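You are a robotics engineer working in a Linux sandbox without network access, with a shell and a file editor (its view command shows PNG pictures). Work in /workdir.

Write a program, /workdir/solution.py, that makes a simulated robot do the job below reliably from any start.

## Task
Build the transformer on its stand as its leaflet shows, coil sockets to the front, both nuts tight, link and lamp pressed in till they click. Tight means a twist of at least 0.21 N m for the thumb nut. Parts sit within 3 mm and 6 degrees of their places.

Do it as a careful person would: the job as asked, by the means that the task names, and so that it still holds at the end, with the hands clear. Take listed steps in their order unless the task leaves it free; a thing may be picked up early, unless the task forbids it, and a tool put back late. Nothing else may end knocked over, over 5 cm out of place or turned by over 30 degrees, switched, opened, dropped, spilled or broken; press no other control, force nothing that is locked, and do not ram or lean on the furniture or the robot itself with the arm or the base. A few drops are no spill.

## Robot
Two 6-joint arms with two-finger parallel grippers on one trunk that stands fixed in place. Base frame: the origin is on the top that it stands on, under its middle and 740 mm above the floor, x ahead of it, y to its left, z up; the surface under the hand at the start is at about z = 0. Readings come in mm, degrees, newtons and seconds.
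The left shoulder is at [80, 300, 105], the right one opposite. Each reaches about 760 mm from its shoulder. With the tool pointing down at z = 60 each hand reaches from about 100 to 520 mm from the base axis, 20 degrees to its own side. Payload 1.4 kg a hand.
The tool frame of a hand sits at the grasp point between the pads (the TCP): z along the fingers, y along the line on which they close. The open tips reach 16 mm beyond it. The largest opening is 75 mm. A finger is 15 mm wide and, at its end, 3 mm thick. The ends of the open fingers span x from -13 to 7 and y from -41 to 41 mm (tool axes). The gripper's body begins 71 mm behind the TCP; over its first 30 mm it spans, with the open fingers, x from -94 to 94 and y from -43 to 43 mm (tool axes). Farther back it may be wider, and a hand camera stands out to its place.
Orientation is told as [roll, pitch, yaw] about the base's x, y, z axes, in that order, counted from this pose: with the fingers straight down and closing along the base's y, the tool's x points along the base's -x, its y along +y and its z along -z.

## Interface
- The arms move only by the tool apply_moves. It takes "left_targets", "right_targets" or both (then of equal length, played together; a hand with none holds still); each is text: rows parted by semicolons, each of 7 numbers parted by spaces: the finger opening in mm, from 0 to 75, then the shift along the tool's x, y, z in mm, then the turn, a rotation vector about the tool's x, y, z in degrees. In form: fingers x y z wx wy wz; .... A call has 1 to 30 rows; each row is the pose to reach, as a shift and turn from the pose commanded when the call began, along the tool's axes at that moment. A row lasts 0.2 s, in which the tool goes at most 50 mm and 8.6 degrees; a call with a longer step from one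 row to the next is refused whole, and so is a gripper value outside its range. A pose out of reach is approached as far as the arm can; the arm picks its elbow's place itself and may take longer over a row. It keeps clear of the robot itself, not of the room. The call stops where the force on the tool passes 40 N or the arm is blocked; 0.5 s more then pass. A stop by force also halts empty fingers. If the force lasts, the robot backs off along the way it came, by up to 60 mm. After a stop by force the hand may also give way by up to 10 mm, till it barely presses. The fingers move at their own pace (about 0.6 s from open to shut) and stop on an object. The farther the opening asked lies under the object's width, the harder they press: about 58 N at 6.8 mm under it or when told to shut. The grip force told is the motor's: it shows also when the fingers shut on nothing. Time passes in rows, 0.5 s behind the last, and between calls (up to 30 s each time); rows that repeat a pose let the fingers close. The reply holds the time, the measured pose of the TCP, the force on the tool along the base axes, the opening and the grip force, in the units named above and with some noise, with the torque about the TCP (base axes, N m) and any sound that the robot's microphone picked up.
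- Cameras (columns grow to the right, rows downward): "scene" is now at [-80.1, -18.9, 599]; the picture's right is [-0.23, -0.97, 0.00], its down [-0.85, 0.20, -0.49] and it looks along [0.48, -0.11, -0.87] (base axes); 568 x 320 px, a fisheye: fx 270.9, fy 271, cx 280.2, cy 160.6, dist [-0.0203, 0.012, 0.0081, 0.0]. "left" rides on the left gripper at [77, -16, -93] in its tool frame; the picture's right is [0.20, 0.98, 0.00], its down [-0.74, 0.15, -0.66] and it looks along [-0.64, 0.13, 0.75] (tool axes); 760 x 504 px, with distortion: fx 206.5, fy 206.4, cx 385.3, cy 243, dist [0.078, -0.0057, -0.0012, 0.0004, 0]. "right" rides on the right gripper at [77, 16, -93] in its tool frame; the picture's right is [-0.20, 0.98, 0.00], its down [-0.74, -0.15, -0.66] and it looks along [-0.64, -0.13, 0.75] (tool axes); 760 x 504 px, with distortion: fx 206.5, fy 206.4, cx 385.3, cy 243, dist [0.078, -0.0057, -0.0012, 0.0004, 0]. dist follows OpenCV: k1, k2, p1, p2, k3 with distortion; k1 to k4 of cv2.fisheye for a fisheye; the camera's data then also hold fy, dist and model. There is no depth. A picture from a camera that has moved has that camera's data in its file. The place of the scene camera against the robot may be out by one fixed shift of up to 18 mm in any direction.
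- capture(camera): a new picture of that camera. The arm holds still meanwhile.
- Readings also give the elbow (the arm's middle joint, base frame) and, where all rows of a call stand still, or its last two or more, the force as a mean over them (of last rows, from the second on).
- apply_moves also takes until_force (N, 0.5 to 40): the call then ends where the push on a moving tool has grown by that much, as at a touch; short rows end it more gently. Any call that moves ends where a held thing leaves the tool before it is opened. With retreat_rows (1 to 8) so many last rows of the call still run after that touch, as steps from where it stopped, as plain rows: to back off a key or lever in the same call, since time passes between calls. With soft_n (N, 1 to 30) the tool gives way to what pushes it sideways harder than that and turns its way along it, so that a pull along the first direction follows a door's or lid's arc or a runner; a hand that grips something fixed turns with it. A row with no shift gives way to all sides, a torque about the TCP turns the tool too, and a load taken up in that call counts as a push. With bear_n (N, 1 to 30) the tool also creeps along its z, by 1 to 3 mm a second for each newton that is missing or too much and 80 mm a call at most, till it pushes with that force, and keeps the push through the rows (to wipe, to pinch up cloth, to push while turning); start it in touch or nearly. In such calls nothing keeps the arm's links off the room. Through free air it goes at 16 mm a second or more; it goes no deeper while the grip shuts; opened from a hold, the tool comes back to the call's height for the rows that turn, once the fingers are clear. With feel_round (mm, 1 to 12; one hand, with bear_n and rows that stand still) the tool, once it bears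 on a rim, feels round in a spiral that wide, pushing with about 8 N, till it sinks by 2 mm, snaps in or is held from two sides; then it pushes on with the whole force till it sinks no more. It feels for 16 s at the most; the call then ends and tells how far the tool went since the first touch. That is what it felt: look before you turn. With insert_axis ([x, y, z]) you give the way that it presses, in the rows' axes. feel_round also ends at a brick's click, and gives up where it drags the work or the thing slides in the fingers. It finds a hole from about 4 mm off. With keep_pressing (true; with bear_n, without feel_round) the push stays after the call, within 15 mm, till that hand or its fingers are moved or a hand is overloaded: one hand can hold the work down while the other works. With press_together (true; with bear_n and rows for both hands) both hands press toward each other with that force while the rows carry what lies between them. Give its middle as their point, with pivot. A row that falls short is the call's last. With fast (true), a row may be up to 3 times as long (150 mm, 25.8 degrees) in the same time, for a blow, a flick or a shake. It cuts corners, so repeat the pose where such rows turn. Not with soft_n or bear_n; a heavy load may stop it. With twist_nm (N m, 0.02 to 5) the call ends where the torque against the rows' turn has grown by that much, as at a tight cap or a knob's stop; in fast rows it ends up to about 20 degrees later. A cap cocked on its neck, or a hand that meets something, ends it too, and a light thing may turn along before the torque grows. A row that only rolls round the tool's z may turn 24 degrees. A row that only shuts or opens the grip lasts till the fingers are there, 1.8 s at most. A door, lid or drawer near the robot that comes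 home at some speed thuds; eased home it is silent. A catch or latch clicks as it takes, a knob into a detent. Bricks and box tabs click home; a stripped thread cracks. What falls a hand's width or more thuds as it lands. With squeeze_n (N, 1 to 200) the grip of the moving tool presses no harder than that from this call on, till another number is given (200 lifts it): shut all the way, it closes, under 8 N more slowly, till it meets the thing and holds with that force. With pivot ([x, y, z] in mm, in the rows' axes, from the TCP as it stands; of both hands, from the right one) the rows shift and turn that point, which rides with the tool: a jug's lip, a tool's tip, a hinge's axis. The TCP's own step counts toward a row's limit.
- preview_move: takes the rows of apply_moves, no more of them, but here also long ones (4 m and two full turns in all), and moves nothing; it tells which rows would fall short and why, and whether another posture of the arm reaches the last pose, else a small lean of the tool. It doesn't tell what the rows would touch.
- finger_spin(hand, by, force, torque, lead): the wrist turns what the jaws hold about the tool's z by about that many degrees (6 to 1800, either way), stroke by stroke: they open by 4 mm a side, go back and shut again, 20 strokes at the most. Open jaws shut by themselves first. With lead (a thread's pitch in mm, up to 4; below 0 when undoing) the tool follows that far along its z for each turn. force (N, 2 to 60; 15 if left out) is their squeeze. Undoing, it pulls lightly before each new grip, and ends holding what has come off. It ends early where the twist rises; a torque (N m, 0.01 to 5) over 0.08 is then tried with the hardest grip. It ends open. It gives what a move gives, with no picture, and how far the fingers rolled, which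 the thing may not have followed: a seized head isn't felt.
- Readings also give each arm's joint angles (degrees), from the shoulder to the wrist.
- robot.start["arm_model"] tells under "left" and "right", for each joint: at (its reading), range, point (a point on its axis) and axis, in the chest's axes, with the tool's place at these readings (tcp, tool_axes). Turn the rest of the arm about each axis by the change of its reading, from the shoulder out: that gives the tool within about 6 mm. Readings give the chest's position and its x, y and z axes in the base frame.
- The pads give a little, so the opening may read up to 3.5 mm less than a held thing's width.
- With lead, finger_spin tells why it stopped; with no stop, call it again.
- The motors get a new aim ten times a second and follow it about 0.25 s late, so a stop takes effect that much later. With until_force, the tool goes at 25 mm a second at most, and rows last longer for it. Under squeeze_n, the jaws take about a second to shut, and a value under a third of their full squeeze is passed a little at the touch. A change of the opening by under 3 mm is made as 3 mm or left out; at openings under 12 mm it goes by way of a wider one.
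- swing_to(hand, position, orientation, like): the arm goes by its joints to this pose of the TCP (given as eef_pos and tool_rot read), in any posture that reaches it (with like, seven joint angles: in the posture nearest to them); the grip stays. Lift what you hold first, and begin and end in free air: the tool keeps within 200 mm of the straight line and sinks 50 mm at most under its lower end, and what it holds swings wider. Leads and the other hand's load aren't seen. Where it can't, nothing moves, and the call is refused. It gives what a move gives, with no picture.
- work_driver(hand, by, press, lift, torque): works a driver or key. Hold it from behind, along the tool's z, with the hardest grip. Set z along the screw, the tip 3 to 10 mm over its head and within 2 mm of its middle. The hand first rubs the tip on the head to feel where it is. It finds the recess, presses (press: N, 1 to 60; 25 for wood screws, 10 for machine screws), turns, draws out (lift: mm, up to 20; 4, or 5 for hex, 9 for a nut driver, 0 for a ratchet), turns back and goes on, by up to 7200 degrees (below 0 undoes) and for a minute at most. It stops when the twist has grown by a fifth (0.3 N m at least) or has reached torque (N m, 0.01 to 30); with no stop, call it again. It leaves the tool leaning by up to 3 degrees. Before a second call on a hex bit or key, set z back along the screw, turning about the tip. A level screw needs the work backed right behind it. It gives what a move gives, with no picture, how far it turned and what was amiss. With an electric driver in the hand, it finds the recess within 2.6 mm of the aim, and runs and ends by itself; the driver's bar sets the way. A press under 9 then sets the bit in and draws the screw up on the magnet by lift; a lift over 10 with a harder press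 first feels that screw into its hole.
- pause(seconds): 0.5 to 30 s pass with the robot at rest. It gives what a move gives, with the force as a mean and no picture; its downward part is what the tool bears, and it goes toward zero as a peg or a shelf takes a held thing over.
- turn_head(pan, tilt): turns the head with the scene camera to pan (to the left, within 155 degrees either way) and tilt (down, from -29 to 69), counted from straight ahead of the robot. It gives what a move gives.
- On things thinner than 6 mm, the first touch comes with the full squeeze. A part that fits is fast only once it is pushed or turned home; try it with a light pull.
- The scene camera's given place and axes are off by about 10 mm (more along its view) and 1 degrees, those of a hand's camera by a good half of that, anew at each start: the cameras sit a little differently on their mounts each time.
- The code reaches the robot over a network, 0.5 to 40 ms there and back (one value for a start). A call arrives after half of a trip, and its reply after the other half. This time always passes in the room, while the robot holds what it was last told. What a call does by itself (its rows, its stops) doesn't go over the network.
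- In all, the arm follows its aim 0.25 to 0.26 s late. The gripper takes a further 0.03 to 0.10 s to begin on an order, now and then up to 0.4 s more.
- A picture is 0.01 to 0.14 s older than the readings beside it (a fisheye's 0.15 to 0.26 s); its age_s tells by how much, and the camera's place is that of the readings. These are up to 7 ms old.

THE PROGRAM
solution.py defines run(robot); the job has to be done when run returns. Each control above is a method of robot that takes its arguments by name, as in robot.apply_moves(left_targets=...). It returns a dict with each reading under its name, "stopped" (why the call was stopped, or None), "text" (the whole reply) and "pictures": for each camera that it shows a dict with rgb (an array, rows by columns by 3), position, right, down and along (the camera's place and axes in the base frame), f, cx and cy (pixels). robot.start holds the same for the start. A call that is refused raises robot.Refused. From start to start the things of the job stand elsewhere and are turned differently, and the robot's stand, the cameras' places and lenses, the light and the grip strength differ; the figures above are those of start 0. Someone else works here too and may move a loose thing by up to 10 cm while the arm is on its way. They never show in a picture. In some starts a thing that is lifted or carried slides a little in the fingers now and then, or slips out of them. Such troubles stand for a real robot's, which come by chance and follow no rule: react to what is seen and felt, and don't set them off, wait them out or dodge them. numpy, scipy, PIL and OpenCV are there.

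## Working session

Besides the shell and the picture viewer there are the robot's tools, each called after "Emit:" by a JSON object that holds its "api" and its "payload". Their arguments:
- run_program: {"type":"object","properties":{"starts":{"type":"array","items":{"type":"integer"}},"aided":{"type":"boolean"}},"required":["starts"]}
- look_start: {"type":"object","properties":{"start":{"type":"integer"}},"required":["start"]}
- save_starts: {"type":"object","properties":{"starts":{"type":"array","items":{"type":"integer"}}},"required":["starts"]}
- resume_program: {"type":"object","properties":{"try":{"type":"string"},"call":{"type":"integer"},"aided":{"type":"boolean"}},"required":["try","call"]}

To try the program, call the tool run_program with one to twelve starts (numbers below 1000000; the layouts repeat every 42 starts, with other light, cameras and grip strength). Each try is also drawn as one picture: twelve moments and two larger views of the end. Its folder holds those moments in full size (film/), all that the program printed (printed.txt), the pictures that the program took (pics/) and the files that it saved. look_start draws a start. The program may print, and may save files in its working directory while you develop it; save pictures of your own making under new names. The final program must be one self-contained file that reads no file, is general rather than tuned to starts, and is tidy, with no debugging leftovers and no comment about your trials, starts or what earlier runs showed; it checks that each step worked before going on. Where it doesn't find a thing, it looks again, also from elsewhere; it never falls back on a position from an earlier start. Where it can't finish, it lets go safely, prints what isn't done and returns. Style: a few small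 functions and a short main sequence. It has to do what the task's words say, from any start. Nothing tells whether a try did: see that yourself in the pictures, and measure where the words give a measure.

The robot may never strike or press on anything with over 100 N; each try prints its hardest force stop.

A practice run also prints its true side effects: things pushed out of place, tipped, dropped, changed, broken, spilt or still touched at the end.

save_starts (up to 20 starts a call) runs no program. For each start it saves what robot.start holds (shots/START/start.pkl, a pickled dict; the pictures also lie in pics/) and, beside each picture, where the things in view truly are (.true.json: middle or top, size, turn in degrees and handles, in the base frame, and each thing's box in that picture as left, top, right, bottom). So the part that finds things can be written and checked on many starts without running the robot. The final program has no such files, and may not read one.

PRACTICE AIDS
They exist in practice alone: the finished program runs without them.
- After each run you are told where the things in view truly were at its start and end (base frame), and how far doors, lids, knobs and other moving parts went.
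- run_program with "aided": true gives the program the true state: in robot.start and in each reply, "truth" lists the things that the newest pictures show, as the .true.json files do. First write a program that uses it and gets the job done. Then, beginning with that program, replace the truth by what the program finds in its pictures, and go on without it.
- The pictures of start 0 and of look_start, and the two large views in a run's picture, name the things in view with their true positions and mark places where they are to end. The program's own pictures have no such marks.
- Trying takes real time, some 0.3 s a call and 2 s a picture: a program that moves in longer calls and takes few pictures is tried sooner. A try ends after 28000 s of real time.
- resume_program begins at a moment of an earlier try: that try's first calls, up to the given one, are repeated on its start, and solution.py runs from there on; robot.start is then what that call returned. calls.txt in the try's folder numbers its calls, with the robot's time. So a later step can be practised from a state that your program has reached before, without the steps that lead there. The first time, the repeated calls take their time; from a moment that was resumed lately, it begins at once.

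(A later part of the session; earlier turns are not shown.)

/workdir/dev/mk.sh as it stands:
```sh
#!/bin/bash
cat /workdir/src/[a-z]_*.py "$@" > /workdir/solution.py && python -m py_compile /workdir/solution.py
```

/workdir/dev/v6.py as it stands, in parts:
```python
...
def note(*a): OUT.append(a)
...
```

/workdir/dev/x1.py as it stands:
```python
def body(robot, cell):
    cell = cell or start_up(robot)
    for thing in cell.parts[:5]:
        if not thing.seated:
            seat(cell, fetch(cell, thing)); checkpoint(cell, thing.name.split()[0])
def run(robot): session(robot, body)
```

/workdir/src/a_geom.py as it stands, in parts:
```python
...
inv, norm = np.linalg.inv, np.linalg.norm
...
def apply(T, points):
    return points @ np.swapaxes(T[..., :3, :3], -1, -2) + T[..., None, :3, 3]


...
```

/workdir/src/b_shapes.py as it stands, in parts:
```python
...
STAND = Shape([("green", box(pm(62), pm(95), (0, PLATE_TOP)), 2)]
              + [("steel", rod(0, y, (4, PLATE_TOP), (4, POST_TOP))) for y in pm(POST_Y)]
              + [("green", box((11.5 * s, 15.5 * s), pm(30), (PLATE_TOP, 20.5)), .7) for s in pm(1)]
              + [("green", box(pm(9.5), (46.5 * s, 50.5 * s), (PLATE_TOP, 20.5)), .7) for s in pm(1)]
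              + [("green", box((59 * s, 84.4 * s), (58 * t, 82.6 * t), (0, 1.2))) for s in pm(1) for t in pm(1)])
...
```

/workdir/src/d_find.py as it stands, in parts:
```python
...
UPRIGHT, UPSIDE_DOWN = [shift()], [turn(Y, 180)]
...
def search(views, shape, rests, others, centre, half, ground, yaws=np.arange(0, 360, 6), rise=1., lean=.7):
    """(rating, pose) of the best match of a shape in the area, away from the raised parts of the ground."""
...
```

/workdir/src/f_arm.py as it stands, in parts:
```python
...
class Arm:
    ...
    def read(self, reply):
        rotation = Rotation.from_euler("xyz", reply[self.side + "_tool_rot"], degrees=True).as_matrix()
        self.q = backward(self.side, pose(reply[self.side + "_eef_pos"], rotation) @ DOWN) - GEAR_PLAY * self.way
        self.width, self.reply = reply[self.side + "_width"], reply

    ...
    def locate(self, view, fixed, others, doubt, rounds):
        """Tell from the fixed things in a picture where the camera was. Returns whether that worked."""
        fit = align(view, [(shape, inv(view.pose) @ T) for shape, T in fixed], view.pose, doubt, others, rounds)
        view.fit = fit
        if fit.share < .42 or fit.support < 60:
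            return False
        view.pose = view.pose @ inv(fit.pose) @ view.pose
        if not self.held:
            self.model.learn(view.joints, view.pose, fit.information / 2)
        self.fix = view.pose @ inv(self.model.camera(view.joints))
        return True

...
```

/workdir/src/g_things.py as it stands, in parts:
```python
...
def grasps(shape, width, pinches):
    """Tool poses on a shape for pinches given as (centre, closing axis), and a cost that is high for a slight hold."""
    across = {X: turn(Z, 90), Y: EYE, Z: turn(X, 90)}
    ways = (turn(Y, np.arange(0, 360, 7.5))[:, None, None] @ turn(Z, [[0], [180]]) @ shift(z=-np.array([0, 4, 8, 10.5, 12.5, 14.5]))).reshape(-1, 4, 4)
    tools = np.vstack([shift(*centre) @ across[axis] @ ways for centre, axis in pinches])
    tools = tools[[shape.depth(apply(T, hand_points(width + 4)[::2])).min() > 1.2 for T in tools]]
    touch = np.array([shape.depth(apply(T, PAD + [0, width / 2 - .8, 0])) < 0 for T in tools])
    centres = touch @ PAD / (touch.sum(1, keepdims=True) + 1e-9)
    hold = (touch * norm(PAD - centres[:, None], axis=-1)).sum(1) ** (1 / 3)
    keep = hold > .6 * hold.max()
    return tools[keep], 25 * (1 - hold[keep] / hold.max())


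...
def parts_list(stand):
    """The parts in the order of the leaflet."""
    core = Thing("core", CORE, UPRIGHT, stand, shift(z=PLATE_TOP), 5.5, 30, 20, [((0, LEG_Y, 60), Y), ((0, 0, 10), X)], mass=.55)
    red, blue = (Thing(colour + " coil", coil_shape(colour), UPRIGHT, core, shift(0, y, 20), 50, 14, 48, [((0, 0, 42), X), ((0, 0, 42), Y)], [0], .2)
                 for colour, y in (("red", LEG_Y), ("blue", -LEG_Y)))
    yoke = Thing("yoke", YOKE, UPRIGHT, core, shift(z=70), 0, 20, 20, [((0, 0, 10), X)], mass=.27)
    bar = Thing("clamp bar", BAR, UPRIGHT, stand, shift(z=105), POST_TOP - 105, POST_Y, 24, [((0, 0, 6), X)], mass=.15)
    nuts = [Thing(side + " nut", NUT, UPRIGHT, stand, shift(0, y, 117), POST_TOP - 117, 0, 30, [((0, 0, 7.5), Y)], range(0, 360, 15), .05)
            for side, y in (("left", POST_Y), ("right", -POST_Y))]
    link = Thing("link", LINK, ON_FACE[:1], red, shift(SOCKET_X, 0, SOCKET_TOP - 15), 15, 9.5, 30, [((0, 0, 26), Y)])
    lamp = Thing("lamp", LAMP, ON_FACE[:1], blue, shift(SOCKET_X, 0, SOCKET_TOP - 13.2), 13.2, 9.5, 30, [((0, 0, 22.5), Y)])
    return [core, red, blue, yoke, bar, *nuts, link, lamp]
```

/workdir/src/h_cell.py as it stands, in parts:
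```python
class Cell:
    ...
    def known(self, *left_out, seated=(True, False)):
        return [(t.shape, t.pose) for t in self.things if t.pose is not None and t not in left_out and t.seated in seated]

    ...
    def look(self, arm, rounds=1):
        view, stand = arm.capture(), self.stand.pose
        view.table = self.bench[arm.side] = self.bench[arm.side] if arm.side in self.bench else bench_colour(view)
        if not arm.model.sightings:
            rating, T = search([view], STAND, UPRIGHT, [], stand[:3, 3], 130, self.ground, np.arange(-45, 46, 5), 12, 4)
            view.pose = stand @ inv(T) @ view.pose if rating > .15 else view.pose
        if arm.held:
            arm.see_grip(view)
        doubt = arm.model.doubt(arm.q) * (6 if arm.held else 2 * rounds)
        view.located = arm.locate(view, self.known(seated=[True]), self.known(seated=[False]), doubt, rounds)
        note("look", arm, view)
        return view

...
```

View /workdir/pics/s.png

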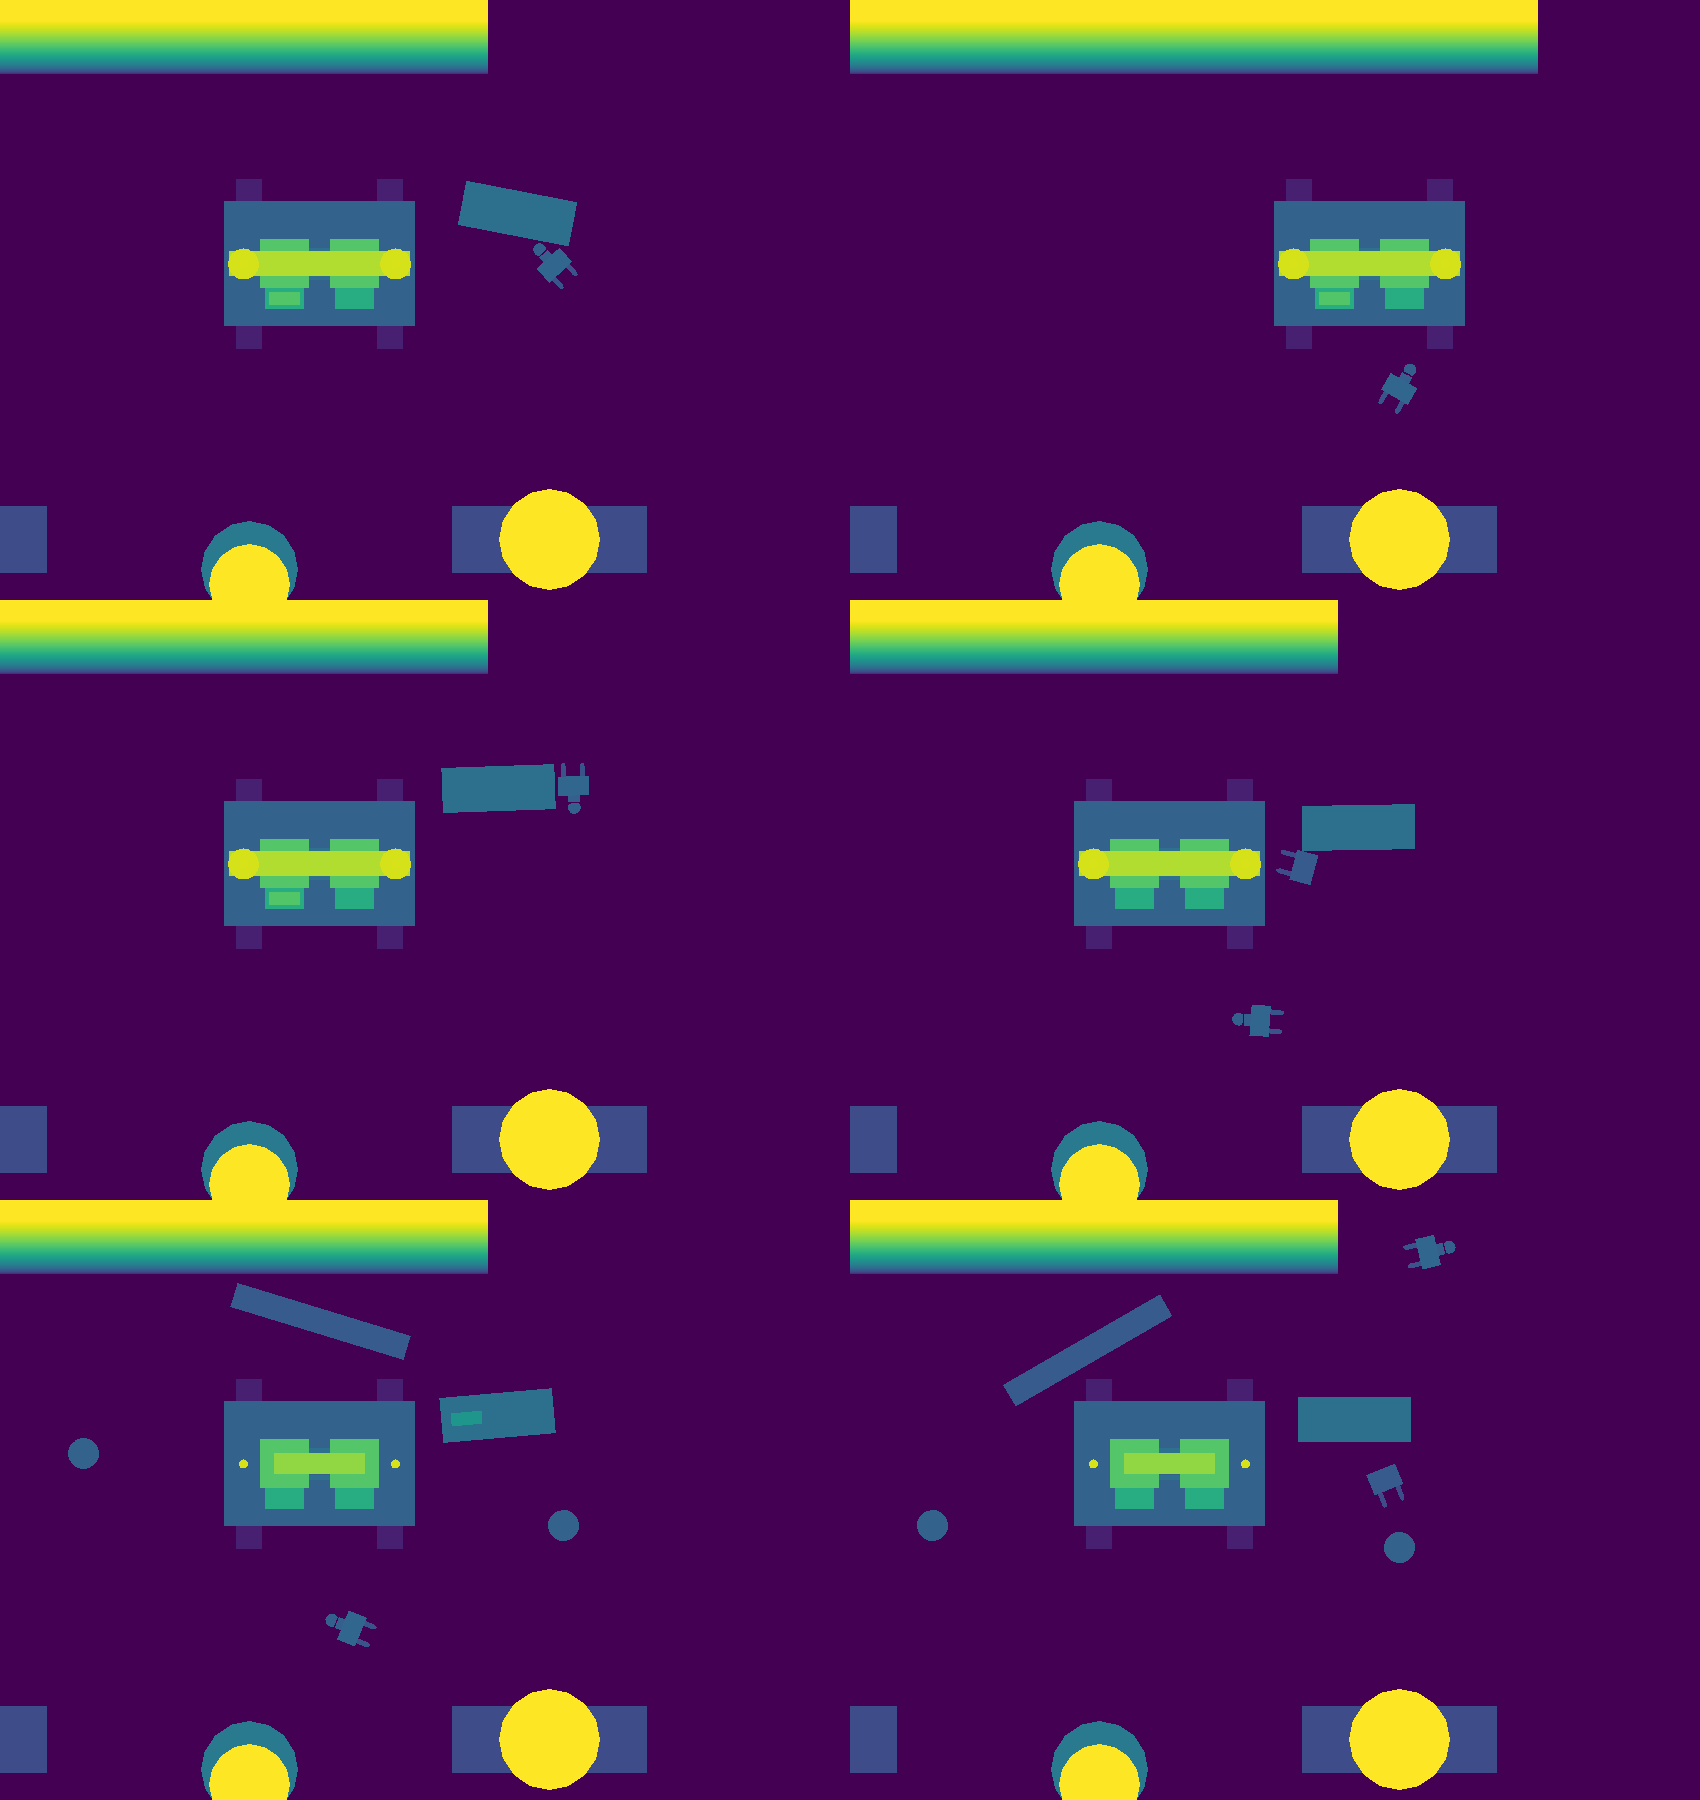

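```bash
cd /workdir && python - <<'E'
def sub(f,a,b,n=1):
    s=open(f).read(); assert a in s,(f,a); open(f,'w').write(s.replace(a,b,n))
sub('src/f_arm.py','if fit.share < .42 or fit.support < 60:','if fit.share < (.5 if rounds == 3 else .42) or fit.support < 60:')
sub('src/h_cell.py','''        if not arm.model.sightings:
            rating, T = search([view], STAND, UPRIGHT, [], stand[:3, 3], 130, self.ground, np.arange(-45, 46, 5), 12, 4)
            view.pose = stand @ inv(T) @ view.pose if rating > .15 else view.pose
''','')
sub('src/h_cell.py','''        note("look", arm, view)
''','''        if not arm.model.sightings:
            rating, T = search([view], STAND, UPRIGHT, [], stand[:3, 3], 130, self.ground, np.arange(-45, 46, 5), 12, 4)
            view.pose = stand @ inv(T) @ view.pose if rating > .15 else view.pose
            view.located = arm.locate(view, self.known(), [], doubt, rounds)
        note("look", arm, view)
''')
sub('src/g_things.py','[((0, 0, 6), X)], mass=.15','[((0, y, 6), X) for y in (0, 30, 55)], mass=.15')
sub('src/g_things.py','''    return tools[keep], 25 * (1 - hold[keep] / hold.max())''','''    lever = abs(apply(tools, centres[:, None])[:, 0] - shape.middle)[:, Y] * abs(tools[:, X, Y])
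    return tools[keep], (25 * (1 - hold / hold.max()) + (lever / 8) ** 2)[keep]''')
E
dev/mk.sh dev/x_aided.py dev/x1.py
```

```text
(no output)
```

Emit:
{"api": "run_program", "payload": {"starts": [5,1,3,36], "aided": true}}

```text
start 5: the program ran to its end; ended at 190 s after 78 calls; force stops 0; side effects: none; picture: runs/010_start5/film.png
truly, at the start (base frame, mm): iron core middle [359.0, 177.0, 35.0], turned -86.0 degrees; red coil middle [178.0, -118.0, 23.0], turned -60.0 degrees; blue coil middle [247.0, 72.0, 23.0], turned -75.0 degrees; iron yoke middle [527.0, -309.0, 10.0], turned -16.0 degrees; clamp bar middle [460.0, -163.0, 6.0], turned -106.0 degrees; thumb nut middle [470.0, -18.0, 8.0], turned 28.0 degrees; thumb nut middle [173.0, -214.0, 8.0], turned -139.0 degrees; yellow bridging link middle [352.0, -232.0, 24.0], turned -88.0 degrees; white lamp block middle [215.0, -356.0, 8.0], turned 123.0 degrees; green patch lead middle [368.0, 267.0, 3.0]; small beech holder middle [353.0, -263.0, 10.0], turned -88.0 degrees; red patch lead middle [368.0, 345.0, 3.0]; green banana plug middle [261.0, 287.0, 6.0], turned -90.0 degrees; red banana plug middle [261.0, 325.0, 6.0], turned -90.0 degrees; green banana plug middle [261.0, 247.0, 6.0], turned -90.0 degrees; red banana plug middle [261.0, 365.0, 6.0], turned -90.0 degrees
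truly, at the end (base frame, mm): iron core middle [335.0, -70.0, 51.0], turned -90.0 degrees; red coil middle [178.0, -118.0, 23.0], turned -60.0 degrees; blue coil middle [247.0, 72.0, 23.0], turned -75.0 degrees; iron yoke middle [527.0, -309.0, 10.0], turned -16.0 degrees; clamp bar middle [460.0, -163.0, 6.0], turned -106.0 degrees; thumb nut middle [470.0, -18.0, 8.0], turned 28.0 degrees; thumb nut middle [173.0, -214.0, 8.0], turned -139.0 degrees; yellow bridging link middle [352.0, -232.0, 24.0], turned -88.0 degrees; white lamp block middle [215.0, -356.0, 8.0], turned 123.0 degrees; small beech holder middle [353.0, -263.0, 10.0], turned -88.0 degrees; transformer leaflet middle [623.0, -42.0, 133.0], turned -91.0 degrees; red banana plug middle [261.0, 365.0, 6.0], turned -90.0 degrees; green banana plug middle [261.0, 247.0, 6.0], turned -90.0 degrees; green patch lead middle [368.0, 267.0, 3.0]; red banana plug middle [261.0, 325.0, 6.0], turned -90.0 degrees; green banana plug middle [261.0, 287.0, 6.0], turned -90.0 degrees
[0.65 0.77 0.67 0.66 0.73 0.75 0.79]
[0.75 0.73 0.61 0.69 0.77 0.69 0.66 0.61]
ck survey 35
plan core [25, 26] right [ 0.    1.    0.    0.92  0.   -0.38 -7.39 35.   63.06] None
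seated core [-0.39  0.17  0.33  0.1  -0.2  -0.08]
ck core 78
plan red coil [17, 24] right [-1.    0.    0.    0.    0.13 -0.99  0.    0.   42.  ] None
olution.py", line 1312, in body
    seat(cell, fetch(cell, thing)); checkpoint(cell, thing.name.split()[0])
               ~~~~~^^^^^^^^^^^^^
  File "solution.py", line 1198, in fetch
    pick(cell, arm, thing, grip)
    ~~~~^^^^^^^^^^^^^^^^^^^^^^^^
  File "solution.py", line 1115, in pick
    cell.travel(arm, above(thing.pose @ grip, LIFT))
    ~~~~~~~~~~~^^^^^^^^^^^^^^^^^^^^^^^^^^^^^^^^^^^^^
  File "solution.py", line 1029, in travel
    arm.travel(arm.model.joints(tool), self.terrain())
    ~~~~~~~~~~^^^^^^^^^^^^^^^^^^^^^^^^^^^^^^^^^^^^^^^^
  File "solution.py", line 876, in travel
    raise Failed(f"the {self.side} arm has no clear way")
<run_path>.Failed: the right arm has no clear way

start 1: the program ran to its end; ended at 51 s after 15 calls; force stops 0; side effects: none; picture: runs/010_start1/film.png
truly, at the start (base frame, mm): iron core middle [422.0, -47.0, 35.0], turned 163.0 degrees; red coil middle [202.0, -414.0, 23.0], turned 124.0 degrees; blue coil middle [257.0, -107.0, 23.0], turned -132.0 degrees; iron yoke middle [418.0, -553.0, 10.0], turned 5.0 degrees; clamp bar middle [469.0, -228.0, 6.0], turned -94.0 degrees; thumb nut middle [341.0, -116.0, 8.0], turned 93.0 degrees; thumb nut middle [202.0, -498.0, 8.0], turned 52.0 degrees; yellow bridging link middle [309.0, -431.0, 24.0], turned -86.0 degrees; white lamp block middle [213.0, -301.0, 8.0], turned 60.0 degrees; five keycap middle [235.0, -641.0, 7.0], turned -114.0 degrees; three keycap middle [234.0, -694.0, 7.0], turned -67.0 degrees; minus keycap middle [288.0, -638.0, 7.0], turned -70.0 degrees; equals keycap middle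 [288.0, -696.0, 7.0], turned -62.0 degrees; seven keycap middle [337.0, -638.0, 7.0], turned -69.0 degrees; red patch lead middle [368.0, 145.0, 3.0]; six keycap middle [338.0, -696.0, 7.0], turned -94.0 degrees
truly, at the end (base frame, mm): iron core middle [422.0, -47.0, 35.0], turned 163.0 degrees; red coil middle [202.0, -414.0, 23.0], turned 124.0 degrees; blue coil middle [257.0, -107.0, 23.0], turned -132.0 degrees; iron yoke middle [418.0, -553.0, 10.0], turned 5.0 degrees; clamp bar middle [469.0, -228.0, 6.0], turned -94.0 degrees; thumb nut middle [341.0, -116.0, 8.0], turned 93.0 degrees; thumb nut middle [202.0, -498.0, 8.0], turned 52.0 degrees; yellow bridging link middle [309.0, -431.0, 24.0], turned -86.0 degrees; white lamp block middle [213.0, -301.0, 8.0], turned 60.0 degrees; five keycap middle [235.0, -641.0, 7.0], turned -114.0 degrees; three keycap middle [234.0, -694.0, 7.0], turned -67.0 degrees; minus keycap middle [288.0, -638.0, 7.0], turned -70.0 degrees; equals keycap middle [288.0, -696.0, 7.0], turned -62.0 degrees; seven keycap middle [337.0, -638.0, 7.0], turned -69.0 degrees; six keycap middle [338.0, -696.0, 7.0], turned -94.0 degrees; zero keycap middle [391.0, -641.0, 7.0], turned -120.0 degrees
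Traceback (most recent call last):
  File "solution.py", line 1276, in session
    body(robot, CELL[0] if resumed else None)
    ~~~~^^^^^^^^^^^^^^^^^^^^^^^^^^^^^^^^^^^^^
  File "solution.py", line 1309, in body
    cell = cell or start_up(robot)
                   ~~~~~~~~^^^^^^^
  File "solution.py", line 1304, in start_up
    cell.survey(cell.arms[side], n); cell.park(cell.arms[side])
    ~~~~~~~~~~~^^^^^^^^^^^^^^^^^^^^
  File "solution.py", line 1011, in survey
    raise Failed(f"the {arm.side} hand's camera does not find the stand")
<run_path>.Failed: the left hand's camera does not find the stand

start 3: the program ran to its end; ended at 364 s after 193 calls; force stops 0; side effects: tf coil blue is still touched; picture: runs/010_start3/film.png
truly, at the start (base frame, mm): iron core middle [375.0, 36.0, 35.0], turned 0.0 degrees; red coil middle [224.0, -233.0, 23.0], turned -77.0 degrees; blue coil middle [187.0, 96.0, 23.0], turned 138.0 degrees; iron yoke middle [386.0, -363.0, 10.0], turned -175.0 degrees; clamp bar middle [469.0, -207.0, 6.0], turned 116.0 degrees; thumb nut middle [482.0, 62.0, 8.0], turned 64.0 degrees; thumb nut middle [224.0, -306.0, 8.0], turned 132.0 degrees; yellow bridging link middle [334.0, -197.0, 6.0], turned -15.0 degrees; white lamp block middle [179.0, -158.0, 8.0], turned 176.0 degrees; small beech holder middle [372.0, -259.0, 10.0], turned -89.0 degrees; green patch lead middle [368.0, 267.0, 3.0]; red patch lead middle [368.0, 345.0, 3.0]; green banana plug middle [261.0, 287.0, 6.0], turned -90.0 degrees; red banana plug middle [261.0, 325.0, 6.0], turned -90.0 degrees; green banana plug middle [261.0, 247.0, 6.0], turned -90.0 degrees; red banana plug middle [261.0, 365.0, 6.0], turned -90.0 degrees
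truly, at the end (base frame, mm): iron core middle [335.0, -70.0, 51.0], turned -90.0 degrees; red coil middle [324.0, -35.0, 59.0], turned -90.0 degrees; blue coil middle [325.0, -105.0, 114.0], turned -90.0 degrees; iron yoke middle [386.0, -363.0, 10.0], turned -175.0 degrees; clamp bar middle [469.0, -207.0, 6.0], turned 116.0 degrees; thumb nut middle [482.0, 62.0, 8.0], turned 64.0 degrees; thumb nut middle [224.0, -306.0, 8.0], turned 132.0 degrees; yellow bridging link middle [334.0, -197.0, 6.0], turned -15.0 degrees; white lamp block middle [179.0, -158.0, 8.0], turned 176.0 degrees; small beech holder middle [372.0, -259.0, 10.0], turned -89.0 degrees; transformer leaflet middle [635.0, -63.0, 133.0], turned -91.0 degrees; red banana plug middle [261.0, 365.0, 6.0], turned -90.0 degrees; red banana plug middle [261.0, 325.0, 6.0], turned -90.0 degrees; seven keycap middle [337.0, -438.0, 7.0], turned -69.0 degrees; minus keycap middle [288.0, -438.0, 7.0], turned -70.0 degrees; green banana plug middle [261.0, 287.0, 6.0], turned -90.0 degrees
[0.71 0.66 0.57 0.69 0.62 0.68 0.66]
[0.57 0.62 0.63 0.68 0.49 0.68 0.6  0.53]
ck survey 36
plan core [25, 26] right [  0.     1.    -0.     0.71  -0.    -0.71  -5.66 -35.    65.66] None
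seated core [ 1.    0.33  0.1  -0.05 -0.32  0.49]
ck core 65
plan red coil [24, 24] left [ 1.    0.   -0.   -0.   -0.61 -0.79  0.    4.87 48.35] None
seated red coil [-0.2   0.85  0.23 -0.25 -0.41  0.28]
ck red 103
plan blue coil [26, 68] right [-1.    0.    0.    0.    0.13 -0.99  0.    0.   42.  ] None
Traceback (most recent call last):
  File "solution.py", line 1276, in session
    body(robot, CELL[0] if resumed else None)
    ~~~~^^^^^^^^^^^^^^^^^^^^^^^^^^^^^^^^^^^^^
  File "solution.py", line 1312, in body
    seat(cell, fetch(cell, thing)); checkpoint(cell, thing.name.split()[0])
    ~~~~^^^^^^^^^^^^^^^^^^^^^^^^^^
  File "solution.py", line 1188, in seat
    raise Failed(f"the {thing.name} does not go into its place")
<run_path>.Failed: the blue coil does not go into its place

start 36: the program ran to its end; ended at 349 s after 188 calls; force stops 0; side effects: none; picture: runs/010_start36/film.png
truly, at the start (base frame, mm): iron core middle [414.0, -4.0, 35.0], turned -175.0 degrees; red coil middle [187.0, -333.0, 23.0], turned -77.0 degrees; blue coil middle [257.0, -53.0, 23.0], turned 84.0 degrees; iron yoke middle [474.0, -418.0, 10.0], turned -140.0 degrees; clamp bar middle [473.0, -188.0, 6.0], turned -100.0 degrees; thumb nut middle [357.0, -123.0, 8.0], turned 96.0 degrees; thumb nut middle [279.0, -455.0, 8.0], turned 153.0 degrees; yellow bridging link middle [348.0, -440.0, 24.0], turned -77.0 degrees; white lamp block middle [95.0, -445.0, 8.0], turned -151.0 degrees; five keycap middle [235.0, -641.0, 7.0], turned -114.0 degrees; three keycap middle [234.0, -694.0, 7.0], turned -67.0 degrees; minus keycap middle [288.0, -638.0, 7.0], turned -70.0 degrees; equals keycap middle [288.0, -696.0, 7.0], turned -62.0 degrees; seven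 keycap middle [337.0, -638.0, 7.0], turned -69.0 degrees; red patch lead middle [368.0, 145.0, 3.0]; six keycap middle [338.0, -696.0, 7.0], turned -94.0 degrees
truly, at the end (base frame, mm): iron core middle [335.0, -270.0, 51.0], turned 90.0 degrees; red coil middle [325.0, -234.0, 59.0], turned -90.0 degrees; blue coil middle [324.0, -305.0, 59.0], turned -90.0 degrees; iron yoke middle [335.0, -271.0, 96.0], turned -90.0 degrees; clamp bar middle [335.0, -269.0, 112.0], turned -90.0 degrees; thumb nut middle [357.0, -123.0, 8.0], turned 96.0 degrees; thumb nut middle [279.0, -455.0, 8.0], turned 153.0 degrees; yellow bridging link middle [348.0, -440.0, 24.0], turned -77.0 degrees; white lamp block middle [95.0, -445.0, 8.0], turned -151.0 degrees; small beech holder middle [355.0, -470.0, 10.0], turned -77.0 degrees; transformer leaflet middle [633.0, -269.0, 133.0], turned -90.0 degrees; green banana plug middle [261.0, 47.0, 6.0], turned -90.0 degrees; green patch lead middle [368.0, 67.0, 3.0]; green banana plug middle [261.0, 87.0, 6.0], turned -90.0 degrees; seven keycap middle [337.0, -638.0, 7.0], turned -69.0 degrees; minus keycap middle [288.0, -638.0, 7.0], turned -70.0 degrees
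[0.38 0.7  0.69 0.65 0.6  0.64 0.71]
[0.71 0.67 0.76 0.66 0.69 0.69 0.73 0.73]
ck survey 33
plan core [26, -1] right [  0.     1.    -0.     0.71  -0.    -0.71  -5.66 -35.    65.66] None
seated core [ 0.65  0.54  0.71 -0.03  0.02 -0.01]
ck core 61
plan red coil [20, 26] right [ 1.  0.  0.  0.  0. -1.  0.  0. 42.] None
seated red coil [ 0.02  0.13  0.07 -0.31 -0.38  0.22]
ck red 97
plan blue coil [17, -1] right [ 1.    0.   -0.   -0.   -0.13 -0.99  0.    0.   42.  ] None
seated blue coil [-0.5   0.3  -0.02 -0.22 -0.15  0.18]
ck blue 132
plan yoke [19, -1] right [-1.    0.    0.    0.    0.26 -0.97 -0.   -2.72 20.14] None
seated yoke [-0.19 -0.39 -0.55 -0.04  0.13  0.19]
ck yoke 156
plan clamp bar [40, -1] right [ 1.   -0.    0.    0.    0.38 -0.92 -0.   -5.55 19.4 ] None
seated clamp bar [-0.19  0.39  0.34  0.12 -0.11  0.14]
ck clamp 188
```

```bash
cd /workdir/runs && sed -n '/ck survey/,$p' 010_start36/notes.txt | cut -c1-110 | head -150
```

```text
ck survey 33
plan core [26, -1] right [  0.     1.    -0.     0.71  -0.    -0.71  -5.66 -35.    65.66] None
look 15 right 0.00 0 fix [0. 0. 0.]
track core 0.74 219 [-1.03  2.1   1.    0.58 -0.01  0.08]
look 16 right 0.00 0 fix [0. 0. 0.]
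track core 0.73 211 [-0.11  0.63 -0.2   0.15  0.04  0.05]
at [-0.33 -0.6   0.34 -0.04 -0.08 -0.07]
width 19.7
grip 0.77 [-0.22  0.14  0.06  0.07  0.29  0.12]
look 17 right 0.00 0 fix [0. 0. 0.]
grip 0.68 [ 0.28  0.02  0.03 -0.1  -0.26  0.05]
look 18 right 0.65 271 fix [ 0.27 -0.31 -0.91]
miss [-14.3   -3.24  -0.3  -13.87  -3.25  -0.98]
grip 0.76 [-0.17 -0.03 -0.04 -0.04  0.26  0.01]
look 19 right 0.58 254 fix [ 0.64 -0.13 -1.  ]
miss [-0.92  0.14 -1.58 -1.36  0.14 -1.71]
grip 0.76 [ 0.16 -0.01  0.04 -0.04 -0.14 -0.02]
look 20 right 0.61 268 fix [ 0.52 -0.11 -1.05]
miss [-1.5   0.05 -1.03 -1.86  0.05 -1.07]
grip 0.66 [ 0.1   0.03 -0.04  0.08 -0.1   0.02]
look 21 right 0.60 265 fix [ 0.5  -0.28 -1.19]
miss [-0.44 -0.72 -2.86 -0.17 -0.72 -3.14]
grip 0.74 [-0.04  0.03 -0.06  0.05  0.03  0.02]
look 22 right 0.60 263 fix [ 0.27 -0.29 -1.18]
miss [-3.15 -1.42 -1.09 -2.8  -1.43 -1.24]
grip 0.74 [-0.02  0.01 -0.    0.01  0.05  0.  ]
look 23 right 0.61 268 fix [ 0.46 -0.37 -1.32]
miss [-1.22  0.51 -1.78 -1.11  0.51 -1.82]
lower 0.4 [0.14 0.62 0.67] [-0.6, -1.3, -2.9]
lower -2.5 [0.64 0.61 0.55] [0.1, -1.1, 0.4]
look 24 right 0.69 159 fix [ 0.36  0.14 -0.25]
track core 0.62 117 [ 0.03  0.11  0.26  0.13 -0.01  0.03]
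seated core [ 0.65  0.54  0.71 -0.03  0.02 -0.01]
ck core 61
plan red coil [20, 26] right [ 1.  0.  0.  0.  0. -1.  0.  0. 42.] None
look 25 right 0.64 379 fix [-0.24  0.14 -0.1 ]
track red coil 0.72 183 [ 0.09  0.48  0.35 -0.01  0.09 -0.06]
look 26 right 0.64 375 fix [-0.27  0.18  0.12]
track red coil 0.67 177 [-0.04 -0.08 -0.01 -0.01  0.01  0.09]
at [ 0.06  0.51  0.28 -0.    0.01 -0.03]
width 47.8
grip 0.63 [ 0.41  0.8  -0.18 -0.04 -0.01  0.04]
look 27 right 0.66 389 fix [0.45 0.48 0.07]
grip 0.63 [ 0.24  0.14 -0.26 -0.01 -0.02 -0.17]
look 28 right 0.54 213 fix [ 0.19 -0.15 -0.32]
track core 0.29 7 [-0.03 -0.    0.   -0.   -0.01  0.01]
miss [-2.2   0.22  8.23 -2.26  0.22  8.12]
grip 0.62 [ 0.11  0.05 -0.1   0.02  0.04 -0.12]
look 29 right 0.60 234 fix [ 0.07 -0.1  -0.48]
track core 0.42 9 [-0.06 -0.    0.   -0.   -0.03  0.05]
miss [ 2.04 -0.95 -0.27  1.97 -0.95 -0.28]
grip 0.61 [ 0.01  0.01 -0.02 -0.02  0.02 -0.02]
look 30 right 0.59 235 fix [ 0.24 -0.47 -0.69]
track core 0.4 11 [-0.03  0.05 -0.01 -0.01 -0.01  0.02]
miss [0.45 0.57 0.05 0.48 0.57 0.05]
grip 0.61 [ 0.02  0.01 -0.01  0.01 -0.01  0.01]
look 31 right 0.59 236 fix [-0.01 -0.21 -0.98]
track core 0.36 10 [ 0.02 -0.09  0.01  0.02 -0.   -0.02]
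miss [-0.05 -0.63 -0.64 -0.05 -0.63 -0.63]
grip 0.61 [-0.03 -0.01  0.03 -0.    0.02  0.02]
look 32 right 0.56 220 fix [ 0.03 -0.25 -0.7 ]
track core 0.3 8 [ 0.01  0.09 -0.01 -0.02 -0.   -0.01]
miss [-0.45  0.13 -0.6  -0.49  0.13 -0.57]
grip 0.6 [ 0.01  0.    0.   -0.03 -0.01 -0.01]
look 33 right 0.56 222 fix [ 0.07 -0.4  -0.8 ]
track core 0.32 9 [ 0.04 -0.01  0.    0.   -0.   -0.02]
miss [-0.62  0.34 -0.17 -0.67  0.34 -0.25]
lower 47.5 [-0.08 -0.26 47.08] [2.4, 0.0, -0.5]
lower 40.5 [-0.37 -0.39 38.09] [1.2, -0.1, 0.3]
lower 33.5 [ 0.03 -0.31 31.7 ] [1.6, -0.3, -0.5]
lower 26.5 [-0.18 -0.33 25.4 ] [0.4, -0.2, -0.6]
lower 19.5 [ 0.22 -0.45 19.  ] [0.8, -0.1, 0.8]
lower 12.5 [-0.58 -0.37 11.61] [-0.6, 0.0, -0.1]
lower 5.5 [-0.67 -0.19  5.12] [-0.2, -0.8, 0.1]
lower -1.5 [-0.26 -0.21 -0.07] [0.3, -0.4, 2.7]
lower -2.5 [-0.26 -0.4  -0.07] [0.1, 0.9, 3.4]
look 34 right 0.59 270 fix [ 0.06 -0.01 -0.61]
track red coil 0.67 150 [-0.08  0.63  0.14 -0.17  0.13 -0.3 ]
seated red coil [ 0.02  0.13  0.07 -0.31 -0.38  0.22]
ck red 97
plan blue coil [17, -1] right [ 1.    0.   -0.   -0.   -0.13 -0.99  0.    0.   42.  ] None
look 35 right 0.26 13 fix [0. 0. 0.]
track blue coil 0.68 184 [ 0.47 -0.07  0.31 -0.08 -0.13 -0.14]
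look 36 right 0.21 7 fix [0. 0. 0.]
track blue coil 0.63 171 [-0.48  0.3   0.13 -0.    0.02  0.02]
at [ 0.16 -0.48  0.55  0.12 -0.2   0.01]
width 47.8
grip 0.57 [ 0.41 -0.08 -0.18  0.08 -0.85 -0.06]
look 37 right 0.25 15 fix [0. 0. 0.]
grip 0.62 [ 1.8   0.13  3.34 -0.14 -1.8  -0.19]
look 38 right 0.69 307 fix [-0.15 -0.28 -0.26]
track core 0.64 57 [ 0.03 -0.   -0.01 -0.02 -0.02  0.04]
miss [-2.07 -0.69  4.41 -2.17 -0.71  3.67]
grip 0.62 [-0.04 -0.05  0.29  0.05 -0.14  0.02]
look 39 right 0.69 297 fix [-0.18 -0.73 -0.74]
track core 0.64 54 [-0.05 -0.01 -0.01 -0.02 -0.01 -0.01]
miss [ 0.43 -1.52 -1.33  0.47 -1.52 -1.65]
grip 0.6 [-0.04 -0.03  0.06  0.01 -0.02  0.05]
look 40 right 0.70 299 fix [-0.28 -0.39 -0.71]
track core 0.61 51 [ 0.   -0.03 -0.01  0.   -0.02  0.  ]
miss [ 1.21 -0.09  1.47  1.29 -0.09  1.55]
grip 0.61 [ 0.01  0.01 -0.02 -0.02 -0.03 -0.01]
look 41 right 0.70 308 fix [-0.1  -0.42 -0.8 ]
track core 0.62 50 [ 0.03 -0.   -0.01 -0.02 -0.03  0.03]
miss [-0.56  0.38 -0.2  -0.64  0.38 -0.14]
grip 0.62 [-0.    0.02  0.    0.01  0.06 -0.04]
look 42 right 0.71 299 fix [-0.22 -0.55 -0.96]
track core 0.67 55 [-0.03 -0.01 -0.01 -0.02 -0.02 -0.03]
miss [ 0.46 -0.44 -0.84  0.47 -0.44 -0.89]
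grip 0.61 [ 0.   -0.02 -0.   -0.01 -0.05  0.03]
look 43 right 0.71 299 fix [-0.25 -0.5  -0.76]
track core 0.65 52 [ 0.04 -0.01 -0.01 -0.   -0.03  0.04]
miss [-0.28 -0.09 -0.34 -0.22 -0.09 -0.33]
lower 45.7 [-0.54  0.58 46.25] [2.4, -1.3, 0.5]
lower 38.7 [-0.02  0.5  37.95] [0.2, -1.5, -0.3]
lower 31.7 [ 0.18  0.51 31.45] [0.6, -0.5, 0.1]
lower 24.7 [-0.4   0.64 24.85] [1.1, -0.6, 1.3]
lower 17.7 [-0.79  0.67 18.54] [0.9, 0.1, -1.2]
lower 10.7 [-0.18  0.48 10.95] [0.4, -1.3, 0.6]
lower 3.7 [-0.36  0.8   4.05] [-2.3, -0.6, -0.9]
lower -2.5 [-0.15  0.51 -0.04] [-0.6, -0.7, 1.4]
look 44 right 0.70 298 fix [-0.16 -0.39 -0.67]
track blue coil 0.58 148 [-0.39 -0.08  0.02 -0.05 -0.1  -0.05]
seated blue coil [-0.5   0.3  -0.02 -0.22 -0.15  0.18]
ck blue 132
plan yoke [19, -1] right [-1.    0.    0.    0.    0.26 -0.97 -0.   -2.72 20.14] None
look 45 right 0.52 185 fix [ 0.24 -0.2  -0.26]
track yoke 0.69 90 [-0.39 -0.71 -0.24 -0.08 -0.03 -0.07]
look 46 right 0.54 134 fix [ 0.07 -0.31 -0.11]
track yoke 0.71 92 [-0.18 -0.14  0.04 -0.03 -0.03 -0.07]
at [-0.28  0.54  1.44  0.15  0.16 -0.01]
width 19.7
grip 0.85 [-0.02  0.55 -0.29  0.    0.06  0.3 ]
look 47 right 0.48 184 fix [-0.18 -0.44 -1.03]
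grip 0.62 [ 0.23  0.13 -0.18 -0.22 -0.12 -0.13]
look 48 right 0.64 413 fix [ 0.12 -0.27 -0.19]
track core 0.76 14 [-0.05 -0.29 -0.02  0.32 -0.04 -0.03]
miss [-4.03  0.68  5.58 -4.17  0.68  5.36]
grip 0.6 [ 0.24  0.01  0.02 -0.09 -0.24 -0.04]
look 49 right 0.65 404 fix [ 0.19 -0.23 -0.43]
track core 0.71 15 [-0.01 -0.05 -0.    0.05 -0.   -0.02]
miss [ 1.1  -0.07  1.06  0.93 -0.07  1.06]
grip 0.63 [-0.4  -0.01  0.17 -0.05  0.08 -0.04]
look 50 right 0.63 394 fix [-0.07 -0.36 -0.38]
track core 0.69 16 [ 0.05 -0.    0.   -0.01  0.03  0.02]
miss [ 0.43  0.11 -0.45  0.56  0.11 -0.46]
grip 0.57 [-0.03 -0.02  0.11  0.03 -0.07 -0.02]
look 51 right 0.63 401 fix [ 0.08 -0.13 -0.28]
track core 0.68 16 [-0.05 -0.01 -0.    0.   -0.04 -0.03]
miss [ 0.35 -0.77  0.64  0.41 -0.77  0.65]
```

```bash
cd /workdir/runs && sed -n '/ck red/,$p' 010_start3/notes.txt | cut -c1-110 | head -70; grep look 010_start1/notes.txt
```

```text
track red coil 0.64 199 [-0.79  0.07 -0.19  0.13 -0.01 -0.13]
look 26 left 0.61 119 fix [-0.16 -0.09 -0.04]
track red coil 0.65 192 [ 0.01 -0.02 -0.01  0.1   0.01  0.19]
at [ 0.36 -0.18  0.68 -0.04  0.23  0.28]
width 47.6
grip 0.65 [ 0.3  -0.18  0.12 -0.06  0.01  0.02]
look 27 left 0.56 105 fix [-0.23  0.06 -0.21]
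grip 0.62 [0.03 0.02 0.01 0.05 0.08 0.03]
look 28 left 0.59 265 fix [ 0.63  0.48 -0.52]
track core 0.43 43 [-0.17  0.01 -0.   -0.01  0.12 -0.18]
miss [-0.44  3.7   5.92 -0.63  3.69  6.38]
grip 0.64 [ 0.02  0.01 -0.05 -0.03 -0.05 -0.05]
look 29 left 0.58 255 fix [ 0.51  0.51 -0.75]
track core 0.47 41 [-0.03  0.   -0.   -0.    0.02 -0.05]
miss [-0.14  0.85 -1.99 -0.27  0.85 -1.92]
grip 0.63 [-0.   -0.02  0.04 -0.02  0.07  0.04]
look 30 left 0.59 258 fix [ 0.44  0.44 -1.  ]
track core 0.47 44 [-0.13  0.   -0.   -0.01  0.09 -0.02]
miss [ 0.16 -0.9  -1.12  0.23 -0.9  -1.05]
grip 0.63 [ 0.01  0.04 -0.02  0.02 -0.12 -0.07]
look 31 left 0.57 253 fix [ 0.27  0.6  -1.11]
track core 0.46 41 [-0.  0. -0. -0.  0. -0.]
miss [-0.38  0.89 -1.55 -0.38  0.89 -1.47]
grip 0.63 [-0.01 -0.03  0.04 -0.06  0.1   0.02]
look 32 left 0.58 256 fix [ 0.37  0.77 -1.08]
track core 0.45 44 [-0.01  0.   -0.   -0.    0.04 -0.  ]
miss [ 1.12 -0.23  1.15  1.04 -0.24  1.06]
grip 0.63 [-0.01 -0.    0.   -0.    0.02  0.05]
look 33 left 0.57 249 fix [ 0.33  0.81 -1.25]
track core 0.42 40 [-0.    0.   -0.    0.   -0.03 -0.03]
miss [-1.06 -0.51 -0.   -1.   -0.51 -0.08]
lower 47.1 [-0.44  0.06 46.25] [2.3, -2.1, 1.3]
lower 40.1 [-0.42  0.23 39.88] [-0.3, 0.1, 1.0]
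lower 33.1 [-0.38 -0.21 34.07] [0.3, 1.1, 0.2]
lower 26.1 [-0.65 -0.11 26.79] [0.5, 0.7, 1.4]
lower 19.1 [ 0.01  0.59 20.11] [0.5, -0.6, 0.1]
lower 12.1 [-0.28  0.16 13.46] [0.8, 0.3, 0.8]
lower 5.1 [-0.12  0.02  7.53] [0.5, -0.1, -0.6]
lower -1.9 [-0.7  -0.31  0.46] [0.4, 1.2, 1.2]
lower -2.5 [-0.7  -0.31  0.46] [-0.6, 0.4, 1.5]
look 34 left 0.61 255 fix [ 0.07  0.48 -0.58]
track red coil 0.61 162 [ 0.09  1.13 -0.23 -0.29  0.07  0.18]
seated red coil [-0.2   0.85  0.23 -0.25 -0.41  0.28]
ck red 103
plan blue coil [26, 68] right [-1.    0.    0.    0.    0.13 -0.99  0.    0.   42.  ] None
look 35 right 0.55 150 fix [-0.01  0.04 -0.17]
track blue coil 0.68 182 [-0.73  0.04 -0.24  0.18 -0.01 -0.33]
look 36 right 0.52 80 fix [0.15 0.1  0.04]
track blue coil 0.64 175 [-0.14  0.06 -0.01  0.17  0.03  0.02]
at [-0.78 -0.37  1.24 -0.09 -0.19  0.1 ]
width 47.6
grip 0.57 [ 0.21 -0.23 -0.42  0.07 -0.6  -0.23]
look 37 right 0.46 66 fix [0.35 0.5  0.09]
grip 0.2 [ 0. -0.  0.  0. -0.  0.]
look 38 right 0.55 228 fix [-0.44 -0.26 -0.28]
track core 0.43 12 [-0.02  0.01  0.   -0.   -0.   -0.02]
miss [-1.04  0.02  6.92 -1.15  0.02  6.88]
grip 0.23 [ 0. -0.  0.  0. -0.  0.]
look 39 right 0.59 244 fix [-0.46  0.16 -0.71]
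track core 0.37 10 [-0.06  0.01  0.   -0.   -0.01 -0.05]
miss [ 0.37 -1.11  0.64  0.31 -1.11  0.52]
grip 0.23 [ 0. -0.  0.  0. -0.  0.]
look 40 right 0.59 249 fix [ 0.07 -0.09 -0.82]
track core 0.43 11 [-0.06  0.02  0.   -0.   -0.02 -0.05]
miss [ 0.36 -1.14 -1.53  0.45 -1.14 -1.53]
grip 0.23 [ 0. -0.  0.  0. -0.  0.]
look 41 right 0.57 238 fix [ 0.02 -0.31 -0.81]
track core 0.37 10 [ 0.04  0.    0.   -0.    0.    0.03]
miss [ 0.1  -0.97  0.25  0.13 -0.97  0.07]
grip 0.24 [ 0. -0.  0.  0. -0.  0.]
look 0 left 0.26 85 fix [0. 0. 0.]
look 1 left 0.30 94 fix [0. 0. 0.]
look 2 left 0.34 87 fix [0. 0. 0.]
look 3 left 0.50 73 fix [0. 0. 0.]
look 4 left 0.51 69 fix [ 0.06 15.46  6.84]
look 5 left 0.31 137 fix [0. 0. 0.]
look 6 left 0.35 119 fix [0. 0. 0.]
```

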